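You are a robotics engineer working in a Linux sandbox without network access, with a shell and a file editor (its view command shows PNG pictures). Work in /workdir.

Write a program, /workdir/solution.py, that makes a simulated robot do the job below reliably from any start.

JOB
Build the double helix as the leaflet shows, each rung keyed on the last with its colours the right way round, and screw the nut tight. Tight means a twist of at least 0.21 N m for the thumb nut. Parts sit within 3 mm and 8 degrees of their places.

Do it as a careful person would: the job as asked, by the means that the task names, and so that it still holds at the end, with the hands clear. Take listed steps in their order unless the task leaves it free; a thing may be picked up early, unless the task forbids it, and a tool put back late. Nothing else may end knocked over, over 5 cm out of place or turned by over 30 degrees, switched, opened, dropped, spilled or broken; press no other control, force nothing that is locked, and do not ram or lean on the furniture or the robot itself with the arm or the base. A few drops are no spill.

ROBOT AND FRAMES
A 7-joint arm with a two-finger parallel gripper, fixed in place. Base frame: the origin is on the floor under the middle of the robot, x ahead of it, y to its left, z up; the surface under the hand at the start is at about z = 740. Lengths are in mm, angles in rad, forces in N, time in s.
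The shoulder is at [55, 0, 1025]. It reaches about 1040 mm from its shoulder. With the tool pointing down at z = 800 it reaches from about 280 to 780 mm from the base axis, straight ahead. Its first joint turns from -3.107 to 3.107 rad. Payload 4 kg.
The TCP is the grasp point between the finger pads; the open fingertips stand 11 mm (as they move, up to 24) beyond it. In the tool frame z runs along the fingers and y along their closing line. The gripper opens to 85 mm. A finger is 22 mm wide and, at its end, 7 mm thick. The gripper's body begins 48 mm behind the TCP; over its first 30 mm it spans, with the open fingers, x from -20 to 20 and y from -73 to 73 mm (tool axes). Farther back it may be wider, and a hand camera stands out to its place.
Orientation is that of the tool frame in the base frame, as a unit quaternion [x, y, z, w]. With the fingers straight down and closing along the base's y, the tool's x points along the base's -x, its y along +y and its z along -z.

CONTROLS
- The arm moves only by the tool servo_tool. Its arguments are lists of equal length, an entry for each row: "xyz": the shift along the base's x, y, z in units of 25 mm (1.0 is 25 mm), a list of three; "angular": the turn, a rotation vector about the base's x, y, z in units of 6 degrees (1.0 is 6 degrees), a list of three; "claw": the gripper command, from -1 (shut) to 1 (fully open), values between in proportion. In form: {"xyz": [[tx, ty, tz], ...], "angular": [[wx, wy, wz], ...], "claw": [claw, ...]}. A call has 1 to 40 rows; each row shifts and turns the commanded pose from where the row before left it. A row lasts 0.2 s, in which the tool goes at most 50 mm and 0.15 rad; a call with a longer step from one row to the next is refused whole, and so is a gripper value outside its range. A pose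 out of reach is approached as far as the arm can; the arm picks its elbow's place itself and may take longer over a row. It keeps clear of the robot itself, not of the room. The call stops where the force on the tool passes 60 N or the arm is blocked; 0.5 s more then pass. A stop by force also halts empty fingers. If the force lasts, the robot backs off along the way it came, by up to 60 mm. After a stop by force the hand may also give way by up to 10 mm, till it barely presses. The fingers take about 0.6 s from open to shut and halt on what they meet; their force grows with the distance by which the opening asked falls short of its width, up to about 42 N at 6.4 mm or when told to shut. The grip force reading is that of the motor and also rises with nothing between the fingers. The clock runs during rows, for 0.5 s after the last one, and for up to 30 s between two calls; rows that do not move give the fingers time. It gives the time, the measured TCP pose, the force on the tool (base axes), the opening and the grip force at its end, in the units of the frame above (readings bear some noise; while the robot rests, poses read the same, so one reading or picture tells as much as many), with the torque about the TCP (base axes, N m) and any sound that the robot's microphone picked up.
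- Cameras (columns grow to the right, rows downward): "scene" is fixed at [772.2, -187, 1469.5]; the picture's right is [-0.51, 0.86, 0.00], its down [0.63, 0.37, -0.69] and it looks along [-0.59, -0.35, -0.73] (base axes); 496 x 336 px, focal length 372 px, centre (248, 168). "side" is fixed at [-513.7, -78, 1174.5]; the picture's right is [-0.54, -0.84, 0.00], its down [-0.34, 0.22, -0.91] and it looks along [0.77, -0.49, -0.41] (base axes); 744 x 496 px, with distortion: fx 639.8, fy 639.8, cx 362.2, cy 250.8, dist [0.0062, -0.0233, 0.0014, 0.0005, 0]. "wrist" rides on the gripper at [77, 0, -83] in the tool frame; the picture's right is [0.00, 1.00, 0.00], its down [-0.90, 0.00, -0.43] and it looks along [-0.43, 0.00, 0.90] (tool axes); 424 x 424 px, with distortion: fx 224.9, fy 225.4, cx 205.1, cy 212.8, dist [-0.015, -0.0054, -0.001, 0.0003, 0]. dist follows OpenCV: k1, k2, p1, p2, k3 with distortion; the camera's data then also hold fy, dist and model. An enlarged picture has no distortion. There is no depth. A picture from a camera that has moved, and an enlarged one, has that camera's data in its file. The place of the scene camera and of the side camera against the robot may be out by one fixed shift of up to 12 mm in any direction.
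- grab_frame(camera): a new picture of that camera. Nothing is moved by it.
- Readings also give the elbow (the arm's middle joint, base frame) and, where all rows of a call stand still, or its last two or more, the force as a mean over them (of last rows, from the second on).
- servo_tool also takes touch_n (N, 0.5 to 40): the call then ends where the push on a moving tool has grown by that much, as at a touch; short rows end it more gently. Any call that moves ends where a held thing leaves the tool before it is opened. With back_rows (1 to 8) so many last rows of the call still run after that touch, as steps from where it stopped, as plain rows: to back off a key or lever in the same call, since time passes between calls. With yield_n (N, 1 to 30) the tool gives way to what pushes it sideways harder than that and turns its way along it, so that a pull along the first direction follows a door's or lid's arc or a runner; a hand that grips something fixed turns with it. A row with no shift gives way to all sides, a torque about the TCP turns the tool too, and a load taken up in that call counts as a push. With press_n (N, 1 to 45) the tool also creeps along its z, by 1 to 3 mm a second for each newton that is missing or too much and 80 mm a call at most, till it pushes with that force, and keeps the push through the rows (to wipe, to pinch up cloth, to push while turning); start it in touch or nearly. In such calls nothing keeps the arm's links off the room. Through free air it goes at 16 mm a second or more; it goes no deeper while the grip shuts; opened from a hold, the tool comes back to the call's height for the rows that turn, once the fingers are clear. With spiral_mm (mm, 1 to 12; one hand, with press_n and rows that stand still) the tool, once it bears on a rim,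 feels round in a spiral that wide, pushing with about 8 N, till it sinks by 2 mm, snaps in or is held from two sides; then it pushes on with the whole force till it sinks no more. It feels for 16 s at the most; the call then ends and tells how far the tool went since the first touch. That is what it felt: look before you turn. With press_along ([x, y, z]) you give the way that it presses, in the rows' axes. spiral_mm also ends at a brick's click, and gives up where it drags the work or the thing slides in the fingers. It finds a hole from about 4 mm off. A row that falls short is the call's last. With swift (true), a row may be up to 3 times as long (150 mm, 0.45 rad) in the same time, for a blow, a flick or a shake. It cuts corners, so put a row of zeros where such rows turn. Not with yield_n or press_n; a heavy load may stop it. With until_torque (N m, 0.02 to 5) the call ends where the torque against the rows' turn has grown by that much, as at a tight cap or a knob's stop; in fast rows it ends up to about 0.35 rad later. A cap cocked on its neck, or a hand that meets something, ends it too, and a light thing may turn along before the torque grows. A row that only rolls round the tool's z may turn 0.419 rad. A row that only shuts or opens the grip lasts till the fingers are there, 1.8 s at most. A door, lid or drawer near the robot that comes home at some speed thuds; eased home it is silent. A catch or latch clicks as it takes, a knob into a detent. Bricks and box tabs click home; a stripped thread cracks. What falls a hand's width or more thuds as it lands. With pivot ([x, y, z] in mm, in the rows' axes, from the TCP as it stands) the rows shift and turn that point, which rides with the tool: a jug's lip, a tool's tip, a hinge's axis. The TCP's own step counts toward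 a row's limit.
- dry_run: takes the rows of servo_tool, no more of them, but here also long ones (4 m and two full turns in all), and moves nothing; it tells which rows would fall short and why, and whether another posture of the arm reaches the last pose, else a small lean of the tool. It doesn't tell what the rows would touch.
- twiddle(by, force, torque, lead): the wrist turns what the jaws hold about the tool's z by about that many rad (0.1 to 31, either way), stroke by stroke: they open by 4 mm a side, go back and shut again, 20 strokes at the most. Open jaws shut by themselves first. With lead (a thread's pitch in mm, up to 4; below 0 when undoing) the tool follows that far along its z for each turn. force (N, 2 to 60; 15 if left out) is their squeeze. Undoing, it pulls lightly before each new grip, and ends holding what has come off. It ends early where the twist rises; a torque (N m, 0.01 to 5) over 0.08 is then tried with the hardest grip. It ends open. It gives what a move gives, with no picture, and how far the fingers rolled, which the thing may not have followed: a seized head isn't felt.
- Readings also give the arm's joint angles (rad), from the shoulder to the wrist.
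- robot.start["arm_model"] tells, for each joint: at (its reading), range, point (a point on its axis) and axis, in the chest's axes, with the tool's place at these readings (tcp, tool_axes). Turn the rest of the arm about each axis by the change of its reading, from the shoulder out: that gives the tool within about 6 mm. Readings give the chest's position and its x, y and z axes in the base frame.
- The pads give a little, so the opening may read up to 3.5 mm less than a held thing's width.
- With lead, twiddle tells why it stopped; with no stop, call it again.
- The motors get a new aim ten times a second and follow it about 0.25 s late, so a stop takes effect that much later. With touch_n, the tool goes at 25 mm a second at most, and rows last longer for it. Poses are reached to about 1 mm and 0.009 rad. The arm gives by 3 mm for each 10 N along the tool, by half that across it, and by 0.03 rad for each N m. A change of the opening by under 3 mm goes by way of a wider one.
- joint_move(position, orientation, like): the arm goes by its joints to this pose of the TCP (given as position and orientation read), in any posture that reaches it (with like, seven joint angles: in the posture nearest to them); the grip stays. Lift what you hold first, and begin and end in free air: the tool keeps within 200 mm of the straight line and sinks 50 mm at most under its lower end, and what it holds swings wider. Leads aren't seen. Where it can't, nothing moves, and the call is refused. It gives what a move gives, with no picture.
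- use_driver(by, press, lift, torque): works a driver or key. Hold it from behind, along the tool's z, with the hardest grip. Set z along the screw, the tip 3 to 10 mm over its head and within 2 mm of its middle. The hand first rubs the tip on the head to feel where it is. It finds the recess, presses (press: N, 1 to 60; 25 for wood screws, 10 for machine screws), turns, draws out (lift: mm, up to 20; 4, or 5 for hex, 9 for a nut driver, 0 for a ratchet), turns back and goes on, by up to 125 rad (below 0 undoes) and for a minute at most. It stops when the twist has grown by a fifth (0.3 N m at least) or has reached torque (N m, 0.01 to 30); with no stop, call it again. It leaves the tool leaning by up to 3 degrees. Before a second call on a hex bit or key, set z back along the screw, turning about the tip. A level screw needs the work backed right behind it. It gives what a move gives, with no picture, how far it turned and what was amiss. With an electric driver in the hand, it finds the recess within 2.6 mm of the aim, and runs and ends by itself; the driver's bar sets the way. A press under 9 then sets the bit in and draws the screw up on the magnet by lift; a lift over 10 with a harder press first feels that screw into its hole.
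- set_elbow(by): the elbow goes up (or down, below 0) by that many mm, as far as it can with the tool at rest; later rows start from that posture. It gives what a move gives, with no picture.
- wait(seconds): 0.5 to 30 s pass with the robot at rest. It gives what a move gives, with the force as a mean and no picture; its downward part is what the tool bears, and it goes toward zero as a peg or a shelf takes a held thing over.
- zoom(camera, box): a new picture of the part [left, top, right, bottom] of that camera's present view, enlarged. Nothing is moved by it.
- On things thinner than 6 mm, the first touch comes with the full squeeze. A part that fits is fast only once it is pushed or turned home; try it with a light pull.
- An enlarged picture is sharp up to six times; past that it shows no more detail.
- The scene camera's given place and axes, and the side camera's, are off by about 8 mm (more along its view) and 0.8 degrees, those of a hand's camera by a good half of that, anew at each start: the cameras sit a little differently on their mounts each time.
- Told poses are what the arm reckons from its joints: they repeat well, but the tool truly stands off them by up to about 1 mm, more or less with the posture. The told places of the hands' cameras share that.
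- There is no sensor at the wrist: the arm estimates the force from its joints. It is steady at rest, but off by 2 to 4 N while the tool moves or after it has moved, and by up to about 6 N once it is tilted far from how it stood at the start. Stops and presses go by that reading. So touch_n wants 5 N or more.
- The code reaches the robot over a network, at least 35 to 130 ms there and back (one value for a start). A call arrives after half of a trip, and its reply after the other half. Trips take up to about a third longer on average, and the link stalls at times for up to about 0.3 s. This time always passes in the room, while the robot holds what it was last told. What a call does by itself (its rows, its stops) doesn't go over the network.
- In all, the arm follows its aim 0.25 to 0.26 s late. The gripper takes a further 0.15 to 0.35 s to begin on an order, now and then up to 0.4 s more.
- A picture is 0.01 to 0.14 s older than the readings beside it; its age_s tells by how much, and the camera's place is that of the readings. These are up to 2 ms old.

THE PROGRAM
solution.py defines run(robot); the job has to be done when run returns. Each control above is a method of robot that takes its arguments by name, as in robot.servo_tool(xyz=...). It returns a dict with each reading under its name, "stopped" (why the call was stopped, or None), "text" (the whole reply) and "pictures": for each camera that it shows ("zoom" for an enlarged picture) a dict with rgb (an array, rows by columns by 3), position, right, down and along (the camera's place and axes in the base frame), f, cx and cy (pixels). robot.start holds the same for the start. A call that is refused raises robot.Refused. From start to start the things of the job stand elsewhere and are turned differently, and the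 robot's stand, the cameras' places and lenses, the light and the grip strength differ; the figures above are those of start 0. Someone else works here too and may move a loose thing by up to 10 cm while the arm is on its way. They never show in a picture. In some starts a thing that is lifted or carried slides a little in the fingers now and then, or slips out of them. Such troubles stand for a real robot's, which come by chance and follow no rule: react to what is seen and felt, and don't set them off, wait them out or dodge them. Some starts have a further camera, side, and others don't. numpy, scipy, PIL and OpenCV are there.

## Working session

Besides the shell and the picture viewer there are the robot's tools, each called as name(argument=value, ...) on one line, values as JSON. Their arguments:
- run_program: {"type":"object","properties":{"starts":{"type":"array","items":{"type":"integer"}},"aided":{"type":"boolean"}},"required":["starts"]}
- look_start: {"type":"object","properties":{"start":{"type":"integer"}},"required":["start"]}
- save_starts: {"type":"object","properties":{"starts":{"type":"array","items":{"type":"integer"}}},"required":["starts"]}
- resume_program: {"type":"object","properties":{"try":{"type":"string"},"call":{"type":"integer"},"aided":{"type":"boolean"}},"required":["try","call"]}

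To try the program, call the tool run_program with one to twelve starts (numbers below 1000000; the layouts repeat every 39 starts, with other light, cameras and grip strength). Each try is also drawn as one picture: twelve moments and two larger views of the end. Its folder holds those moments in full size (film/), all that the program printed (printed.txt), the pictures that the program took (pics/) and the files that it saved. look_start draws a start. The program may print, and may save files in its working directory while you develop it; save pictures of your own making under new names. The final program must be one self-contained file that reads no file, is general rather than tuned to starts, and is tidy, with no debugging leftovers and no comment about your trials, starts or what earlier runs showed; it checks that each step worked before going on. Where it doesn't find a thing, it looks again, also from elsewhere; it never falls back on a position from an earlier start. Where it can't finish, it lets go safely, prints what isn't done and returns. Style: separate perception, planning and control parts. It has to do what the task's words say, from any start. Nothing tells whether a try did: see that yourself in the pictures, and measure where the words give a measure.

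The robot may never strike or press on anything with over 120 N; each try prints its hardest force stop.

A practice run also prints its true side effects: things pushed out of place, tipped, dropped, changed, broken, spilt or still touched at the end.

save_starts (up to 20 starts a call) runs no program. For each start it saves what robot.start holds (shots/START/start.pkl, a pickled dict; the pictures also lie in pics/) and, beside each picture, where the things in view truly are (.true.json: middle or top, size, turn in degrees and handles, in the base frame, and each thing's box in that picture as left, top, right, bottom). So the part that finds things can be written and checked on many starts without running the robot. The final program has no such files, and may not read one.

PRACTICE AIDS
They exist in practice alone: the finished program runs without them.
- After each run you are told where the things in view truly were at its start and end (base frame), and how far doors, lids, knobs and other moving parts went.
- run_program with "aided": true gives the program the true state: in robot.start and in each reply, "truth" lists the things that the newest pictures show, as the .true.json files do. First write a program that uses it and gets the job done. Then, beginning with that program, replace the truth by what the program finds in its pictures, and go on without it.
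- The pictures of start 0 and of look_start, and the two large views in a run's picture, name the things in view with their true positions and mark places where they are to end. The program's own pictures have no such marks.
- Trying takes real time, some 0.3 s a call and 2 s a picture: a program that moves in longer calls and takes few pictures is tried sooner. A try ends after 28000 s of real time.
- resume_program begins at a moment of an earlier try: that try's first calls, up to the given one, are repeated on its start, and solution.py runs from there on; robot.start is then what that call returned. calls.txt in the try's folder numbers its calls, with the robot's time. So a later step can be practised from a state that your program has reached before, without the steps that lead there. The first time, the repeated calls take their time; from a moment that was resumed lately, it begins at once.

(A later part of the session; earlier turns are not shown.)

```bash
cd /workdir && cat src/i_job.py
```

```text
# --------------------------------------------------------------------------
# The job
# --------------------------------------------------------------------------

SNUG, TIGHT = 0.3, 0.38     # N m: the nut is run down to the first twist and checked with the second
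MOST_STEPS = 200
MOST_SETBACKS = 12          # in a row, without another part going on


class Setback(Exception):
    """A step did not work out; the message tells what was seen or felt."""


class Builder:
    def __init__(self, robot):
        self.robot = robot
        self.hand = Hand(robot)
        self.eyes = Eyes(robot, self.hand)
        self.reach = Reach(robot.start)
        self.scene = Scene()
        self.look = Lookout(self.eyes, self.scene)
        self.middle = self.first_glance()
        self.views, self.inspected = [], []  # the last survey's pictures, and its closer looks: (place, things)
        self.doubtful = []                  # places where a part could not be taken
        self.held = self.load = None        # the part in the fingers and its pose in the tool frame
        self.threaded = None                # the kind of a part that may be on the rod, but is not yet proven
        self.stale = True                   # whether the table has to be looked over again
        self.tight = False

    # ---- moving about

    def travel(self, goal):
        hand = self.hand
        for _ in range(3):
            load = self.load if self.held is not None and self.held.kind != "nut" else None
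            legs = route(self.scene, self.reach, hand.aim, hand.roll, goal, hand.opening, load)
            if legs is None:
                raise Setback("there is no clear way for the hand")
            arrived = hand.follow([pose for leg in legs for pose in leg + leg[-1:]])
            hand.settle()
            trace("travel", arrived, hand, self.reach.posture(goal))
            self.check_grip()
            if arrived:
                return
        raise Setback("the hand did not get where it was sent")

    def rise(self, by):
        self.hand.go(self.reach.within(self.hand.aim.raised(by)))

    # ---- finding things

    def first_glance(self):
        """The bearing of the work from the shoulder, as the fixed camera shows it."""
        view, ahead = self.eyes.frame("scene"), self.hand.pose.p
        found = [(pose, q) for _, pose, q in find_rungs(view, TABLE_Z, ahead, 850)]
        places = [pose.p for pose, q in found + find_stand(view, TABLE_Z, ahead, 850) if q > 0.6] or [ahead]
        facing = bearing(ahead - self.reach.shoulder)
        sides = [wrap(bearing(p - self.reach.shoulder) - facing) for p in places]
        return facing + float(np.mean(np.percentile(sides, (10, 90))))

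    def survey(self):
        """Look over the table, from more and more places until nothing is missing."""
        scene, look, hand = self.scene, self.look, self.hand
        side = 1 if wrap(bearing(hand.pose.p - self.reach.shoulder) - self.middle) > 0 else -1
        doubtful = self.doubtful + [t.middle for t in scene.things if t.fallen]
        self.views, self.inspected, stands, nut = [], [], [], None
        for pose in viewpoints(self.reach, scene.table, self.middle, side):
            self.travel(pose)
            if hand.opening < 80:
                hand.open_to(85)
            view = self.eyes.frame()
            self.views.append(view)
            stands += look.stands(view, view.pose.p, 400)
            nut = nut or look.nut(view, view.pose.p, 400)
            stand, q = max(stands, key=lambda f: f[1], default=(None, 0))
            if q >= SURE and (scene.stand is None or np.linalg.norm(stand.p - scene.stand.p) > 12):
                scene.stand = Pose.flat((*stand.p[:2], scene.table), stand.yaw)
            if len(self.views) >= 4 and scene.stand is not None:
                if len(self.views) == 4 or scene.leaflet is None:
                    look.leaflet([*self.views[1:], self.eyes.frame("scene")])
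                scene.things = [nut] if nut else []
                unsure = look.take_stock(self.views)
                if self.eyes.calibrated:
                    self.clear_up(doubtful, unsure + [scene.stand.p])
                if not scene.missing():
                    break
        if scene.stand is None:
            raise Setback("the stand is not to be seen")
        scene.mark_ground(self.reach.shoulder)
        self.stale, self.doubtful = False, []

    def clear_up(self, doubtful, unsure):
        """Inspect the places where something went amiss and, while a part is missing, those where it may lie."""
        scene = self.scene
        for place, things in self.inspected:
            scene.correct(place, things)
        for k, place in enumerate(doubtful + unsure):
            settled = [p for p, _ in self.inspected] + [t.middle for _, things in self.inspected for t in things]
            if (k < len(doubtful) or scene.missing()) and all(np.linalg.norm((p - place)[:2]) > 25 for p in settled):
                self.inspected.append((place, self.inspect(place)))

    def inspect(self, place):
        """Look at a place from all round and note what lies there, whichever way up."""
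        scene, views = self.scene, []
        for pose in inspection_poses(scene, self.reach, place):
            self.travel(pose)
            views.append(self.eyes.close_up((*place[:2], scene.table + 15), 110, self.look.screens()))
            if len(views) >= 3:
                things = self.look.from_all_round(views, place)
                scene.correct(place, things)
                if not scene.missing():
                    break
        return things

    def calibrate(self):
        """Find the wrist camera's true place from views of the stand from all sides."""
        sightings = []
        for pose in calibration_poses(self.reach, self.scene.stand):
            self.travel(pose)
            sightings += filter(None, [self.look.stand()])
        if len(sightings) < 4:
            raise Setback("the stand was not seen from all sides")
        mount, stand, misses = calibrate(sightings, self.scene.stand)
        if max(misses) > 0.7 and len(sightings) > 4:
            del sightings[int(np.argmax(misses))]
            mount, stand, misses = calibrate(sightings, self.scene.stand)
        trace("mount", mount, stand, misses)
        if max(misses) > 0.7:
            raise Setback("the views of the stand do not agree")
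        self.eyes.mount, self.eyes.calibrated = mount, True
        self.scene.stand, self.scene.table = stand, stand.p[2]
        for view in self.views:
            view.mount = mount
        self.look.leaflet(self.views[1:])
        self.look.take_stock(self.views)

    # ---- taking and putting down

    def lost_hold(self):
        return self.held is not None and self.hand.opening < self.held.width(self.load) - 6

    def check_grip(self):
        if self.lost_hold():
            raise Setback(f"the fingers have closed: the {self.held.name} is out of them")

    def measure_load(self):
        self.check_grip()
        load = self.look.held(self.held, self.load)
        if load is None:
            raise Setback(f"the {self.held.name} is not seen in the fingers")
        self.load = load

    def grasp(self, part, grip):
        """Come down on a part that has just been measured, and shut the fingers on it."""
        hand = self.hand
        hand.steer(short_of(part, grip, 28), 20)
        hand.steer(short_of(part, grip, 24))
        if not hand.feel(grip, 6, 10):
            hand.go(short_of(part, hand.aim, 40))
            raise Setback(f"the fingers met something over the {part.name}")
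        hand.shut()
        trace("shut", hand)
        load = hand.pose.inv() @ part.pose
        if abs(hand.opening - part.width(load)) > 3.5:
            raise Setback(f"the fingers did not close on the {part.name}")
        self.held, self.load = part, load

    def take(self, thing, colour):
        """Pick a part up from the table; a rung, if it can be, by its arm of that colour."""
        scene, reach, hand = self.scene, self.reach, self.hand
        self.doubtful, way = [thing.middle], best_grip(scene, reach, thing, colour)
        for _ in range(3):
            if way.grip is None:
                raise Setback(f"there is no way for the hand to take the {thing.name}")
            hand.open_to(way.opening)
            self.travel(reach.within(short_of(thing, way.grip, HOVER)))
            self.look.neighbours(thing.pose.p)
            if not self.look.measure(thing):
                raise Setback(f"the {thing.name} is not as it was seen")
            way = best_grip(scene, reach, thing, colour)
            if way.grip is not None and reach.within(short_of(thing, way.grip, HOVER)).near(hand.pose, 25, 0.3):
                break
        else:
            raise Setback(f"no way of taking the {thing.name} holds at a closer look")
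        if abs(hand.opening - way.opening) > 3:
            hand.open_to(way.opening)
        self.grasp(Thing(way.kind, thing.by_arm(way.kind), thing.fallen), way.grip)
        scene.things, self.doubtful = [t for t in scene.things if t is not thing], []
        hand.go(short_of(thing, way.grip, HOVER if thing.fallen else 30), 10)
        self.measure_load()

    def put_down(self, colour=None, keep_off=()):
        """Lay the held part on a bare place of the table where it can be taken for the rod, by that arm."""
        hand, part = self.hand, self.held
        again = nut_grip(0) if part.kind == "nut" else part.pose.inv() @ part.by_arm(colour or part.kind) @ RUNG_GRIP
        rest = set_down(part, self.load)
        spot = free_spot(self.scene, self.reach, part, [rest @ self.load.inv(), again], hand.pose.p, keep_off)
        if spot is None:
            raise Setback(f"there is no room to lay the {part.name} down")
        self.travel(self.reach.within(spot.raised(HOVER) @ rest @ self.load.inv()))
        self.load = self.look.held(part, self.load) or self.load
        rest = set_down(part, self.load)
        goal, upright = spot @ rest @ self.load.inv(), rest.slant < 0.1
        hand.steer(goal.raised(35), 25)
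        hand.feel(goal.raised(-1.5 * upright), 4, 7)
        trace("put", hand, np.degrees(rest.slant), (spot @ rest).inv() @ hand.pose @ self.load)
        flat = upright and (hand.pose @ self.load).p[2] < self.scene.table + 3
        laid = Thing(part.kind, spot if flat else hand.pose @ self.load, fallen=not flat)
        hand.open_to(part.opening if upright else part.width(self.load) + LETTING_GO)
        self.scene.things.append(laid)
        self.held, self.stale = None, self.stale or not flat
        hand.go(self.reach.within(short_of(laid, hand.aim, HOVER)), 10 if laid.fallen else 25)

    def free_hand(self):
        """After a setback: take a part that is still held off the rod and lay it down, and come clear."""
        hand = self.hand
        if self.lost_hold():
            self.held = None
        if self.held is not None:
            if self.threaded and self.height() < ROD_TOP + 10:
                if not hand.feel(hand.aim.raised(ROD_TOP + 25 - self.height()), 5, 20):
                    self.check_grip()
                    self.held = None
        if self.held is not None:
            self.threaded = None
            self.put_down()
        elif hand.claw == -1:
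            hand.open_to(max(hand.opening + 10, 24))
            self.rise(45)

    # ---- the stand

    def shift_stand(self):
        """Lift the stand by its rod to where the hand can work on it, if it is not there yet."""
        scene, hand = self.scene, self.hand
        goal = stand_place(scene, self.reach)
        trace("shift stand", scene.stand, goal)
        if goal is None:
            raise Setback("there is no place for the stand where the hand can work on it")
        way = [(Drum(80, 0, 60), scene.stand.shifted(s * (goal.p - scene.stand.p))) for s in (0.5, 1)]
        for thing in scene.things:
            if any(solid.distance(at.inv()(thing.pose(thing.spine))).min() < 12 for solid, at in way):
                self.take(thing, thing.kind)
                self.put_down(keep_off=way)
                return
        hand.open_to(RUNG_OPENING)
        grip = rod_grip(scene, self.reach)
        self.travel(grip.shifted(-45 * grip.R[:, 2]))
        if self.look.stand() is None or rod_grip(scene, self.reach).gap(grip)[0] > 10:
            raise Setback("the stand is not where it was")
        grip = rod_grip(scene, self.reach)
        hand.steer(grip.shifted(-30 * grip.R[:, 2]))
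        if not hand.feel(grip, 5, 8):
            raise Setback("the fingers met something at the rod")
        hand.shut()
        trace("rod", hand)
        if abs(hand.opening - 8) > 3.5:
            raise Setback("the fingers did not close on the rod")
        there = grip.shifted(goal.p - scene.stand.p)
        hand.follow([grip.raised(9), grip.raised(9), there.raised(9), there.raised(9), there], 3)
        trace("rod there", hand)
        hand.open_to(RUNG_OPENING)
        scene.stand = scene.stand.shifted((hand.pose.p - grip.p) * (1, 1, 0))
        hand.go(hand.aim.shifted(-45 * grip.R[:, 2]))
        if self.look.stand() is None:
            raise Setback("the stand is not where it was put")

    def height(self):
        """How high the held part is on the stand."""
        return (self.hand.pose @ self.load).p[2] - self.scene.stand.p[2]

    def over_tip(self, place):
        """Bring the held part just over the rod's tip. `place(z)` is its pose at that height of the stand."""
        hand, scene = self.hand, self.scene
        for _ in range(3):
            before = scene.stand
            self.travel(self.reach.within(place(ROD_TOP + LOOK) @ self.load.inv()))
            self.measure_load()
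            if self.look.stand([(self.held.model, hand.pose @ self.load)]) is None:
                raise Setback("the stand is not where it was")
            if scene.stand.gap(before)[0] < 10:
                break
            if not stand_is_workable(scene, self.reach):
                raise Setback("the stand has moved out of the hand's reach")
        for heights in ((22, 12), (7, 3)):
            if not fit_for_rod(self.held, self.load):
                raise Setback(f"the {self.held.name} has slid in the fingers")
            for height in heights:
                hand.steer(place(ROD_TOP + height) @ self.load.inv())
            if height > 3:
                self.measure_load()
        trace("over tip", hand, place(ROD_TOP + 3).inv() @ hand.pose @ self.load)

    def thread(self, place, depth, force):
        """Set the held part on the rod, its underside at least `depth` below the tip."""
        for _ in range(3):
            self.over_tip(place)
            self.threaded = self.held.kind
            self.hand.feel(place(ROD_TOP - depth - 4) @ self.load.inv(), 3, force)
            self.measure_load()
            trace("threaded", self.hand, self.height())
            if self.height() < ROD_TOP - depth:
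                return
            self.hand.go(self.hand.aim.raised(25), 10)
        raise Setback(f"the {self.held.name} does not go onto the rod")

    # ---- the rungs

    def lower_rung(self, place):
        """Carry the rung down the rod until its slot is over the keys below."""
        hand, bottom = self.hand, seat(self.scene.levels).p[2]
        ease = np.zeros(3)
        for _ in range(5):
            through = hand.feel(place(bottom + 8).shifted(ease) @ self.load.inv(), 5, 14)
            trace("slide", hand, self.height())
            self.measure_load()
            if through:
                break
            ease += np.clip(0.15 * np.array(hand.reply["force"]), -0.6, 0.6) * (1, 1, 0)
            hand.go(place(self.height() + 2).shifted(ease) @ self.load.inv(), 3)
        else:
            raise Setback("the rung sticks on the rod")
        for yaw in (0, 0.05, -0.05, 0.11, -0.11):
            turned = Pose.flat((0, 0, 0), yaw) @ self.load.inv()
            hand.go(place(bottom + 6) @ turned, 3)
            hand.feel(place(bottom - 2) @ turned, 2, 7)
            self.measure_load()
            trace("seat", hand, self.height() - bottom)
            if self.height() < bottom + 1.5:
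                return
        raise Setback("the rung does not go down over the keys")

    def add_rung(self):
        scene, level = self.scene, self.scene.levels
        choice = choose_rung(scene, self.reach)
        if choice is None:
            raise Setback(f"no {STRAND[level]} and {PARTNER[STRAND[level]]} rung is within reach")
        rung, colour = choice
        trace("level", level, colour, rung.pose)
        self.take(rung, colour)
        if self.held.kind != colour or not fit_for_rod(self.held, self.load):
            self.put_down(colour)
            return

        def place(z):
            return scene.stand @ Pose.flat(UP * z, strand_end(level, colour).yaw)

        self.thread(place, 8, 10)
        self.lower_rung(place)
        self.hand.open_to(24)
        self.held = None
        self.hand.go(self.hand.aim.raised(45))

    def check_rung(self):
        """Count the rung that went onto the rod if it sits in its place; else take it off again."""
        scene, hand, colour = self.scene, self.hand, self.threaded
        home = scene.stand @ strand_end(scene.levels, colour)
        if (home @ RUNG_GRIP).raised(45).gap(hand.pose)[0] > 12:
            hand.open_to(24)
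            self.travel((home @ RUNG_GRIP).raised(45))
        rung = self.look.on_rod(home)
        if rung is not None and rung.kind == colour and rung.pose.near(home, 2, 0.09):
            scene.levels, self.threaded = scene.levels + 1, None
            hand.go(hand.aim.shifted(home.R[:, 0] * 30))
        elif rung is None:
            self.threaded = None
            raise Setback("no rung is seen in its place on the rod")
        else:
            ends = [Thing(kind, rung.by_arm(kind)) for kind in rung.ends]
            part = min(ends, key=lambda end: carry_cost(scene, self.reach, end.pose))
            self.travel((part.pose @ RUNG_GRIP).raised(45))
            self.grasp(part, part.pose @ RUNG_GRIP)
            raise Setback("the rung does not sit in its place")

    # ---- the nut

    def add_nut(self):
        scene, hand = self.scene, self.hand
        nut = next((t for t in scene.things if t.kind == "nut"), None)
        if nut is None:
            raise Setback("the nut is not to be seen")
        self.take(nut, "nut")
        if not fit_for_rod(self.held, self.load):
            self.put_down()
            return
        yaw = bearing(scene.stand.p - self.reach.shoulder) - self.load.inv().yaw
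        self.thread(lambda z: Pose.flat(scene.stand.p + UP * z, yaw), 4.5, 6)
        hand.twiddle(2 * np.pi, SNUG)
        self.held = None

    def screw_nut(self):
        """Run the nut down and tighten it, setting the fingers true to it before each call."""
        scene, hand = self.scene, self.hand
        upright = nut_grip(bearing(scene.stand.p - self.reach.shoulder))
        if hand.pose.gap(Pose(scene.stand(UP * (ROD_TOP + 16)), hand.pose.R))[0] > 12:
            hand.open_to(NUT_OPENING)
            self.travel(self.reach.within(upright.shifted(scene.stand(UP * (ROD_TOP + 25)))))
        last, firm = np.inf, False
        for _ in range(12):
            nut = self.look.nut_on_rod()
            if nut is None:
                self.threaded = None
                raise Setback("the nut is not seen on the rod")
            height = nut.p[2] - scene.stand.p[2]
            seated = height < NUT_SEAT + 0.8
            trace("nut", height, hand)
            if firm and height > last - 0.3 and not seated:
                hand.twiddle(-np.pi / 2, SNUG)
            axes = tool_axes(hand.pose.yaw)
            hand.steer(Pose(nut.p + upright.p, axes), 5)
            check = firm and seated
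            firm, last = hand.twiddle(0.5 if check else 12, TIGHT if check else SNUG), height
            if check and firm:
                self.tight = True
                self.rise(90)
                return
        raise Setback("the nut does not come tight")

    # ---- the whole

    def step(self):
        scene = self.scene
        if self.held is not None or self.hand.claw == -1:
            self.free_hand()
        elif self.threaded == "nut":
            self.screw_nut()
        elif self.threaded:
            self.check_rung()
        elif self.stale:
            self.survey()
        elif not self.eyes.calibrated:
            self.calibrate()
        elif (fallen := choose_fallen(scene, self.reach)) is not None:
            self.take(fallen, fallen.kind)
            self.put_down()
        elif not stand_is_workable(scene, self.reach):
            self.shift_stand()
        elif scene.levels < len(STRAND):
            self.add_rung()
        else:
            self.add_nut()

    def build(self):
        setbacks = 0
        for _ in range(MOST_STEPS):
            levels = self.scene.levels
            try:
                self.step()
            except (Setback, self.robot.Refused) as setback:
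                print(f"Setback: {setback}.")
                self.stale, setbacks = True, setbacks + 1
            setbacks *= self.scene.levels == levels
            if self.tight or setbacks > MOST_SETBACKS:
                break

    def stop(self):
        """Let go safely and come clear."""
        try:
            self.free_hand()
        except (Setback, self.robot.Refused):
            if self.held is not None:
                self.hand.feel(self.hand.aim.raised(self.scene.table + 27 - self.hand.aim.p[2]), 5, 7)
            self.hand.open_to(self.hand.opening + 12)
        self.rise(80)


def run(robot):
    builder = Builder(robot)
    builder.build()
    if builder.tight:
        print("Done: all rungs sit in their places and the nut is tight.")
    else:
        builder.stop()
        print(f"Not done: {len(STRAND) - builder.scene.levels} rungs are not in place and the nut is not tight.")
```

```bash
cd /workdir && cat src/d_view.py src/e_detect.py
```

```text
# --------------------------------------------------------------------------
# Perception: pictures and edge fitting
# --------------------------------------------------------------------------

class View:
    """A picture without distortion and the pose of its camera (x right, y down, z along)."""

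    def __init__(self, picture, mount=None, screens=()):
        rgb, self.f = np.asarray(picture["rgb"]), float(picture["f"])
        self.centre = np.array([picture["cx"], picture["cy"]], float) - 0.5
        if picture.get("dist") is not None:
            lens = np.array([[self.f, 0, self.centre[0]], [0, picture.get("fy", self.f), self.centre[1]], [0, 0, 1]])
            plain = lens.copy()
            plain[1, 1] = self.f
            rgb = cv2.undistort(rgb, lens, np.array(picture["dist"], float), None, plain)
        self.rgb = rgb.astype(np.float32)
        axes = np.array([picture["right"], picture["down"], picture["along"]], float).T
        self.told = Pose(picture["position"], Rotation.from_matrix(axes).as_matrix())
        self.mount = mount or Pose()
        self.screens = list(screens)

    @property
    def pose(self):
        return self.told @ self.mount

    def behind(self, screens):
        """The same view, with more known things in the way."""
        view = copy.copy(self)
        view.screens = self.screens + list(screens)
        return view

    def pixels(self, local):
        return self.centre + self.f * local[..., :2] / np.maximum(local[..., 2:], 1e-3)

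    def project(self, points):
        return self.pixels(self.pose.inv()(points))

    def rays(self, uv):
        uv = (np.asarray(uv, float) - self.centre) / self.f
        return unit(np.concatenate([uv, np.ones_like(uv[..., :1])], -1) @ self.pose.R.T)

    def on_plane(self, uv, z):
        rays, eye = self.rays(uv), self.pose.p
        return eye + rays * ((z - eye[2]) / np.minimum(rays[..., 2:], -1e-3))

    def shows(self, points, border=2.0):
        """Which points lie in the picture and are not behind something known."""
        points = np.atleast_2d(points)
        local = self.pose.inv()(points)
        uv = self.pixels(local)
        size = np.array(self.rgb.shape[1::-1]) - 1
        ok = (local[:, 2] > 1) & (uv > border).all(1) & (uv < size - border).all(1)
        for shapes, pose in self.screens:
            back = pose.inv()
            ok &= ~hidden_by(shapes, back(points), back(self.pose.p), 0.0)
        return ok

    def sample(self, uv, image=None):
        uv = np.asarray(uv, np.float32)
        return cv2.remap(self.rgb if image is None else image, uv[..., 0], uv[..., 1], cv2.INTER_LINEAR,
                         borderMode=cv2.BORDER_REPLICATE)


class Match:
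    """The edges of a placed model, each paired with the edge found near it in one view."""

    def __init__(self, view, shapes, pose, reach_mm):
        self.view = view
        points, tangents = visible_outline(shapes, pose.inv()(view.pose.p))
        depth = np.linalg.norm(pose(points) - view.pose.p, axis=1)
        self.scale = view.f / max(np.median(depth), 1.0)
        reach = int(np.clip(reach_mm * self.scale, 2.5, 70) + 0.5)
        keep = view.shows(pose(points), border=4)
        points, tangents = points[keep], tangents[keep]
        self.expected = len(points)
        uv = view.project(pose(points))
        along = unit(view.project(pose(points + 0.1 * tangents)) - uv)
        normal = along[:, ::-1] * [1, -1]
        offset, strength = self.search(uv, along, normal, reach) if len(points) else (np.zeros(0),) * 2
        found = strength > EDGE_CONTRAST
        self.points, self.normal = points[found], normal[found]
        self.target = (uv + offset[:, None] * normal)[found]
        self.weight = np.sqrt(np.minimum(strength[found] / (4 * EDGE_CONTRAST), 1))

    def search(self, uv, along, normal, reach):
        """Offset and contrast of the best edge on each normal."""
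        s = np.arange(-reach - 4, reach + 4.1, 0.5)
        line = uv[:, None] + s[None, :, None] * normal[:, None]
        colour = np.mean([self.view.sample(line + k * along[:, None]) for k in (-2, -1, 0, 1, 2)], 0)
        slope = np.linalg.norm(ndimage.gaussian_filter1d(colour, 2.0, axis=1, order=1), axis=2) * 2
        slope /= ndimage.uniform_filter1d(colour.mean(2), 13, axis=1) + 25
        peak = (slope >= np.roll(slope, 1, 1)) & (slope > np.roll(slope, -1, 1)) & (np.abs(s) <= reach)
        score = np.where(peak, np.minimum(slope, 6 * EDGE_CONTRAST + 0.1 * slope), 0)
        best = np.clip((score * np.exp(-0.8 * (s / reach) ** 2)).argmax(1), 1, len(s) - 2)
        rows = np.arange(len(uv))
        a, b, c = (slope[rows, best + k] for k in (-1, 0, 1))
        offset = s[best] + 0.25 * np.clip((a - c) / np.minimum(a - 2 * b + c, -1e-9), -2, 2)
        return offset, np.where(peak[rows, best], b, 0)

    def errors(self, pose, camera=None):
        """Pixels between each model edge and its partner."""
        local = ((camera or self.view.pose).inv() @ pose)(self.points)
        return ((self.view.pixels(local) - self.target) * self.normal).sum(1)


def robust_solve(residuals, steps, spread, prior=None, rounds=5):
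    """Least squares that ignores stray edges. `residuals(x)` gives errors and their weights."""
    x = np.zeros(len(steps))
    e, w = residuals(x)
    J = np.stack([(residuals(d)[0] - e) / h for d, h in zip(np.diag(steps), steps)], 1)
    for k in range(rounds):
        c = w * w / (1 + (e / spread) ** 2) ** (1 if k < 2 else 2)
        H, g = (J.T * c) @ J + 1e-9 * np.eye(len(x)), (J.T * c) @ e
        if prior is not None:
            stiffness, offset = prior
            H, g = H + np.diag(stiffness), g + stiffness * (x + offset)
        x = x - np.linalg.solve(H, g)
        e = residuals(x)[0]
    return x


def fit(views, shapes, start, reaches, slack):
    """Pull a model onto the edges in the views, searching ever closer (`reaches`, in mm).

    `slack` tells how far the model may leave `start` along and about its own axes.
    Returns the pose and the share of its outline that the pictures confirm.
    """
    pose, stiffness = start, 1 / np.asarray(slack, float) ** 2
    for reach in reaches:
        matches = [m for m in (Match(view, shapes, pose, reach) for view in views) if len(m.points)]
        if sum(len(m.points) for m in matches) < 12:
            return pose, 0.0
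        spread = np.concatenate([np.full(len(m.points), max(0.4 * reach * m.scale, 0.7)) for m in matches])
        weight = np.concatenate([m.weight for m in matches]) / spread
        away = start.inv() @ pose

        def residuals(x):
            return np.concatenate([m.errors(pose @ Pose.step(x)) for m in matches]), weight

        pose = pose @ Pose.step(robust_solve(residuals, [0.01] * 3 + [1e-4] * 3, spread,
                                             (stiffness, np.r_[away.p, rotvec(away.R)])))
    good = sum(int((np.abs(m.errors(pose)) < max(0.8, 0.18 * m.scale)).sum()) for m in matches)
    return pose, good / sum(m.expected for m in matches)


def best_fit(views, shapes, guesses, reaches, slack, enough=0.7):
    """The best of the fits from several guesses; a good one ends the search."""
    best = (guesses[0], 0.0)
    for guess in guesses:
        best = max(best, fit(views, shapes, guess, reaches, slack), key=lambda f: f[1])
        if best[1] >= enough:
            break
    return best
# --------------------------------------------------------------------------
# Perception: finding things on the table
# --------------------------------------------------------------------------

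HUES = {"red": (345, 12), "orange": (20, 38), "yellow": (38, 62), "green": (95, 165),
        "blue": (200, 240), "purple": (252, 300)}
LYING = (30, 30, 0.3, 0.001, 0.001, 0.5)        # slack of a thing that lies flat on the table
LEANING = (30, 30, 4, 0.005, 0.005, 0.1)        # slack of the leaflet


class Colours:
    """Colour classes of a picture, with its grey tones as the measure of light and colour cast."""

    def __init__(self, rgb, valid=None):
        valid = np.ones(rgb.shape[:2], bool) if valid is None else valid
        pixels = rgb[valid] if valid.sum() > 50 else rgb.reshape(-1, 3)
        greyish = pixels[(np.ptp(pixels, axis=1) < 0.3 * pixels.max(1)) & (pixels.mean(1) > 55)]
        grey = np.median(greyish if len(greyish) > 20 else pixels, axis=0) + 1e-3
        balanced = (rgb / grey).astype(np.float32)
        self.hue, self.saturation, self.value = cv2.split(cv2.cvtColor(balanced, cv2.COLOR_RGB2HSV))
        self.valid, self.masks = valid, {}

    def mask(self, name):
        if name not in self.masks:
            low, high = HUES[name]
            self.masks[name] = (self.valid & ((self.hue - low) % 360 <= (high - low) % 360)
                                & (self.saturation > 0.26) & (self.value > 0.3))
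        return self.masks[name]


class Palette(Colours):
    """The colours of a view, looked up at points in space."""

    def __init__(self, view):
        super().__init__(view.rgb)
        self.view = view

    def at(self, name, points):
        """For those of the points that the view shows, whether they have that colour."""
        columns, rows = self.view.project(points[self.view.shows(points)]).round().astype(int).T
        return self.mask(name)[rows, columns]

    def purple_share(self, pose):
        """How much of the places of a rung's purple balls is purple: this tells which way up it lies."""
        purple = self.at("purple", pose(PURPLE_CORES))
        return purple.sum() / max(len(purple), 9)

    def agreement(self, pose, colour):
        """How well the colours bear out a rung at that pose, with that colour on its +x arm."""
        patches = (("purple", PURPLE_CORES), (colour, ARM_TOP), (PARTNER[colour], HALF_TURN(ARM_TOP)))
        return sum((self.at(name, pose(patch)) - 0.5).sum() / len(patch) for name, patch in patches)

    def arm_colour(self, pose):
        """The colour of a rung's +x arm, judged from both arms; None if they do not tell."""
        votes = {name: self.at(name, pose(ARM_TOP)).sum() + self.at(other, pose(HALF_TURN(ARM_TOP))).sum()
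                 for name, other in PARTNER.items()}
        best = max(votes, key=votes.get)
        return best if votes[best] >= max(12, 0.7 * sum(votes.values())) else None


class TableMap(Colours):
    """A view redrawn as seen from straight above, true to scale at height z."""

    CELL = 2.0

    def __init__(self, view, z, centre, radius):
        self.origin, self.z = np.asarray(centre[:2]) - radius, z
        ticks = np.arange(0, 2 * radius, self.CELL)
        cells = np.stack(np.meshgrid(ticks, ticks), -1) / self.CELL
        points = self.place(cells)
        coarse = points[::3, ::3]
        valid = view.shows(coarse.reshape(-1, 3)).reshape(coarse.shape[:2])
        valid = np.repeat(np.repeat(valid, 3, 0), 3, 1)[:len(ticks), :len(ticks)]
        smooth = cv2.GaussianBlur(view.rgb, (0, 0), max(0.4 * self.CELL * view.f / (view.pose.p[2] - z), 0.3))
        super().__init__(view.sample(view.project(points), smooth), valid)

    def place(self, cells):
        xy = self.origin + np.asarray(cells, float) * self.CELL
        return np.concatenate([xy, np.full_like(xy[..., :1], self.z)], -1)

    def arms(self, name):
        """Middles of the patches of a colour that may be a rung's arm, which its letter can cut in two."""
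        mask, found = self.mask(name).astype(np.uint8), []
        mask &= cv2.blur(mask.astype(np.float32), (3, 3)) > 0.3
        for gap, smallest in ((9, 50), (3, 200)):
            labels, count = ndimage.label(cv2.dilate(mask, np.ones((gap, gap), np.uint8)))
            areas = np.bincount(labels[mask > 0], minlength=count + 1)[1:] * self.CELL ** 2
            for (rows, columns), area in zip(ndimage.find_objects(labels), areas):
                p = self.place(((columns.start + columns.stop - 1) / 2, (rows.start + rows.stop - 1) / 2))
                if smallest < area < 1100 and all(np.linalg.norm(p - q) > 5 for q in found):
                    found.append(p)
        return found

    def ring_mean(self, values, inner, outer):
        """For each cell, the mean of the values in the ring around it, and the share of the ring in view."""
        ticks = np.arange(-int(outer / self.CELL), int(outer / self.CELL) + 1) * self.CELL
        r = np.hypot(*np.meshgrid(ticks, ticks))
        ring = ((r >= inner) & (r <= outer)).astype(np.float32)
        total, seen = (cv2.filter2D(m.astype(np.float32), -1, ring / ring.sum(), borderType=cv2.BORDER_CONSTANT)
                       for m in (values * self.valid, self.valid))
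        return total / np.maximum(seen, 0.05), seen

    def peaks(self, score, least, apart):
        top = ndimage.maximum_filter(score, int(2 * apart / self.CELL))
        rows, columns = np.nonzero((score == top) & (score > least))
        found = []
        for i in np.argsort(-score[rows, columns]):
            p = self.place((columns[i], rows[i]))
            if all(np.linalg.norm(p - q) > apart for q in found):
                found.append(p)
        return found


def find_rungs(view, table, centre, radius):
    """(colour, pose, confidence) of each rung; the pose's x points along the arm of that colour."""
    chart, found = TableMap(view, table + 13, centre, radius), []
    for colour in ("red", "green"):
        for a, b in itertools.product(chart.arms(colour), chart.arms(PARTNER[colour])):
            if 46 < np.linalg.norm(a - b) < 74:
                guess = Pose.flat((a + b) / 2 - UP * 13, bearing(a - b))
                found.append((colour, *fit([view], RUNG, guess, (5, 4, 2.5, 1.5), LYING)))
    return found


def stand_turn(view, foot, levels):
    """The stand's pose at `foot` that lays its coloured faces on their colours, and how well they match."""
    colours = Colours(view.rgb)
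    poses = [Pose.flat(foot, yaw) for yaw in np.radians(np.arange(0, 360, 2))]
    scores = np.zeros(len(poses))
    for name, patch in stand_patches(levels):
        points = np.array([pose(patch) for pose in poses])
        seen = view.shows(points.reshape(-1, 3)).reshape(len(poses), -1)
        scores += ((view.sample(view.project(points), colours.mask(name).astype(np.float32)) - 0.2) * seen).mean(1)
    return poses[scores.argmax()], scores.max()


def find_stand(view, table, centre, radius, levels=0):
    """(pose, confidence) of each dark disc of the stand's size that bears its label or that many rungs."""
    chart, found = TableMap(view, table + 12, centre, radius), []
    dark = (chart.value < 0.68) & (chart.saturation < 0.35)
    rim, seen = chart.ring_mean(dark, 58, 67)
    score = (rim - chart.ring_mean(dark, 82, 92)[0]) * (seen > 0.55)
    slack = (30, 30, 5, 0.001, 0.001, 0.1)
    for p in chart.peaks(score, 0.35, 80)[:3]:
        pose = Pose(p - UP * 12)
        helix = [([Drum(56, COLLAR_TOP, seat(levels).p[2])], pose)] if levels else []
        pose, _ = fit([view.behind(helix)], STAND_BASE[:1], pose, (12, 9, 6, 4, 2.5), slack)
        pose, match = stand_turn(view, pose.p, levels)
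        if match > 0.2:
            found.append(fit([view.behind(helix_screens(pose, levels))], STAND_BASE, pose, (4, 2.5, 1.5), slack))
    return found


def find_nuts(view, table, centre, radius):
    """(pose, confidence) of each dark spot of the nut's size on bare table."""
    chart = TableMap(view, table + 12, centre, radius)
    dark = (chart.value < 0.62) & (chart.saturation < 0.4)
    bare = (chart.value > 0.66) & (chart.value < 1.3) & (chart.saturation < 0.2)
    core, seen = chart.ring_mean(dark, 0, 13)
    around, seen_around = chart.ring_mean(bare, 30, 40)
    score = np.minimum(core, around + 0.2) * (seen > 0.95) * (seen_around > 0.6)
    score = cv2.GaussianBlur(score + 0.3 * chart.ring_mean(dark, 0, 24)[0] * (score > 0.6), (0, 0), 1.0)
    return [fit([view], NUT, Pose.flat(p - UP * 12, 0), (5, 3, 2), LYING) for p in chart.peaks(score, 0.8, 40)[:6]]


def leaflet_pattern():
    """Sample points on and before the leaflet, and how bright each is (1 is the bare table)."""
    paper = [leaflet_point(np.linspace(-195, 195, 9), 13), leaflet_point(np.linspace(-195, 195, 9), 100),
             leaflet_point(-198, np.linspace(37, 258, 6)), leaflet_point(198, np.linspace(37, 258, 6)),
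             leaflet_point(np.linspace(140, 195, 3), 286)]
    ink = leaflet_point([-164, -164, 25, 25, 138, 118, 158, 138, 138], [204, 197, 28, 46, 46, 46, 46, 28, 64])
    table = [(x, -16, 0) for x in np.linspace(-195, 195, 9)] + [(x, y, 0) for x in (-230, 230) for y in (-5, 12)]
    points = np.vstack(paper + [ink, table])
    return points, np.repeat([1.4, 0.55, 1.0], [sum(map(len, paper)), len(ink), len(table)])


def find_leaflet(view, table, centre, radius):
    """(pose, confidence) of the leaflet: its pattern of light and dark finds it, its edges confirm it."""
    points, expected = leaflet_pattern()
    colours = Colours(view.rgb)
    light = cv2.GaussianBlur(colours.value * (1 - colours.saturation), (0, 0), view.f / 250)

    def agreement(places, yaw):
        turned = Pose.flat((0, 0, 0), yaw)
        world = places[:, None] + turned(points)
        seen = view.shows(world.reshape(-1, 3)).reshape(len(places), -1)
        seen &= ((view.pose.p - places) @ turned((0, -0.866, 0.5)) > 50)[:, None]
        n = seen.sum(1, keepdims=True) + 1e-6
        a, b = ((v - (v * seen).sum(1, keepdims=True) / n) * seen
                for v in (view.sample(view.project(world), light), expected[None]))
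        return (a * b).sum(1) / np.sqrt(((a * a).sum(1) + 0.5) * ((b * b).sum(1) + 0.5)) * (seen.mean(1) > 0.6)

    def best_of(middle, span, step, yaws):
        ticks = np.arange(-span, span + step / 2, step)
        places = np.array([(middle[0] + x, middle[1] + y, table) for x in ticks for y in ticks])
        scores = [agreement(places, yaw) for yaw in yaws]
        return sorted(((s.max(), places[s.argmax()], yaw) for s, yaw in zip(scores, yaws)), key=lambda c: -c[0])

    rough = best_of(centre, radius, 16, np.arange(0, 2 * np.pi, 0.09))[:6]
    fine = [best_of(p, 18, 6, yaw + np.arange(-0.09, 0.1, 0.03))[0] for _, p, yaw in rough]
    return max([fit([view], LEAFLET, Pose.flat(p, yaw), (20, 14, 9, 6, 4), LEANING) for score, p, yaw in fine
                if score > 0.5], key=lambda f: f[1], default=(None, 0.0))
```

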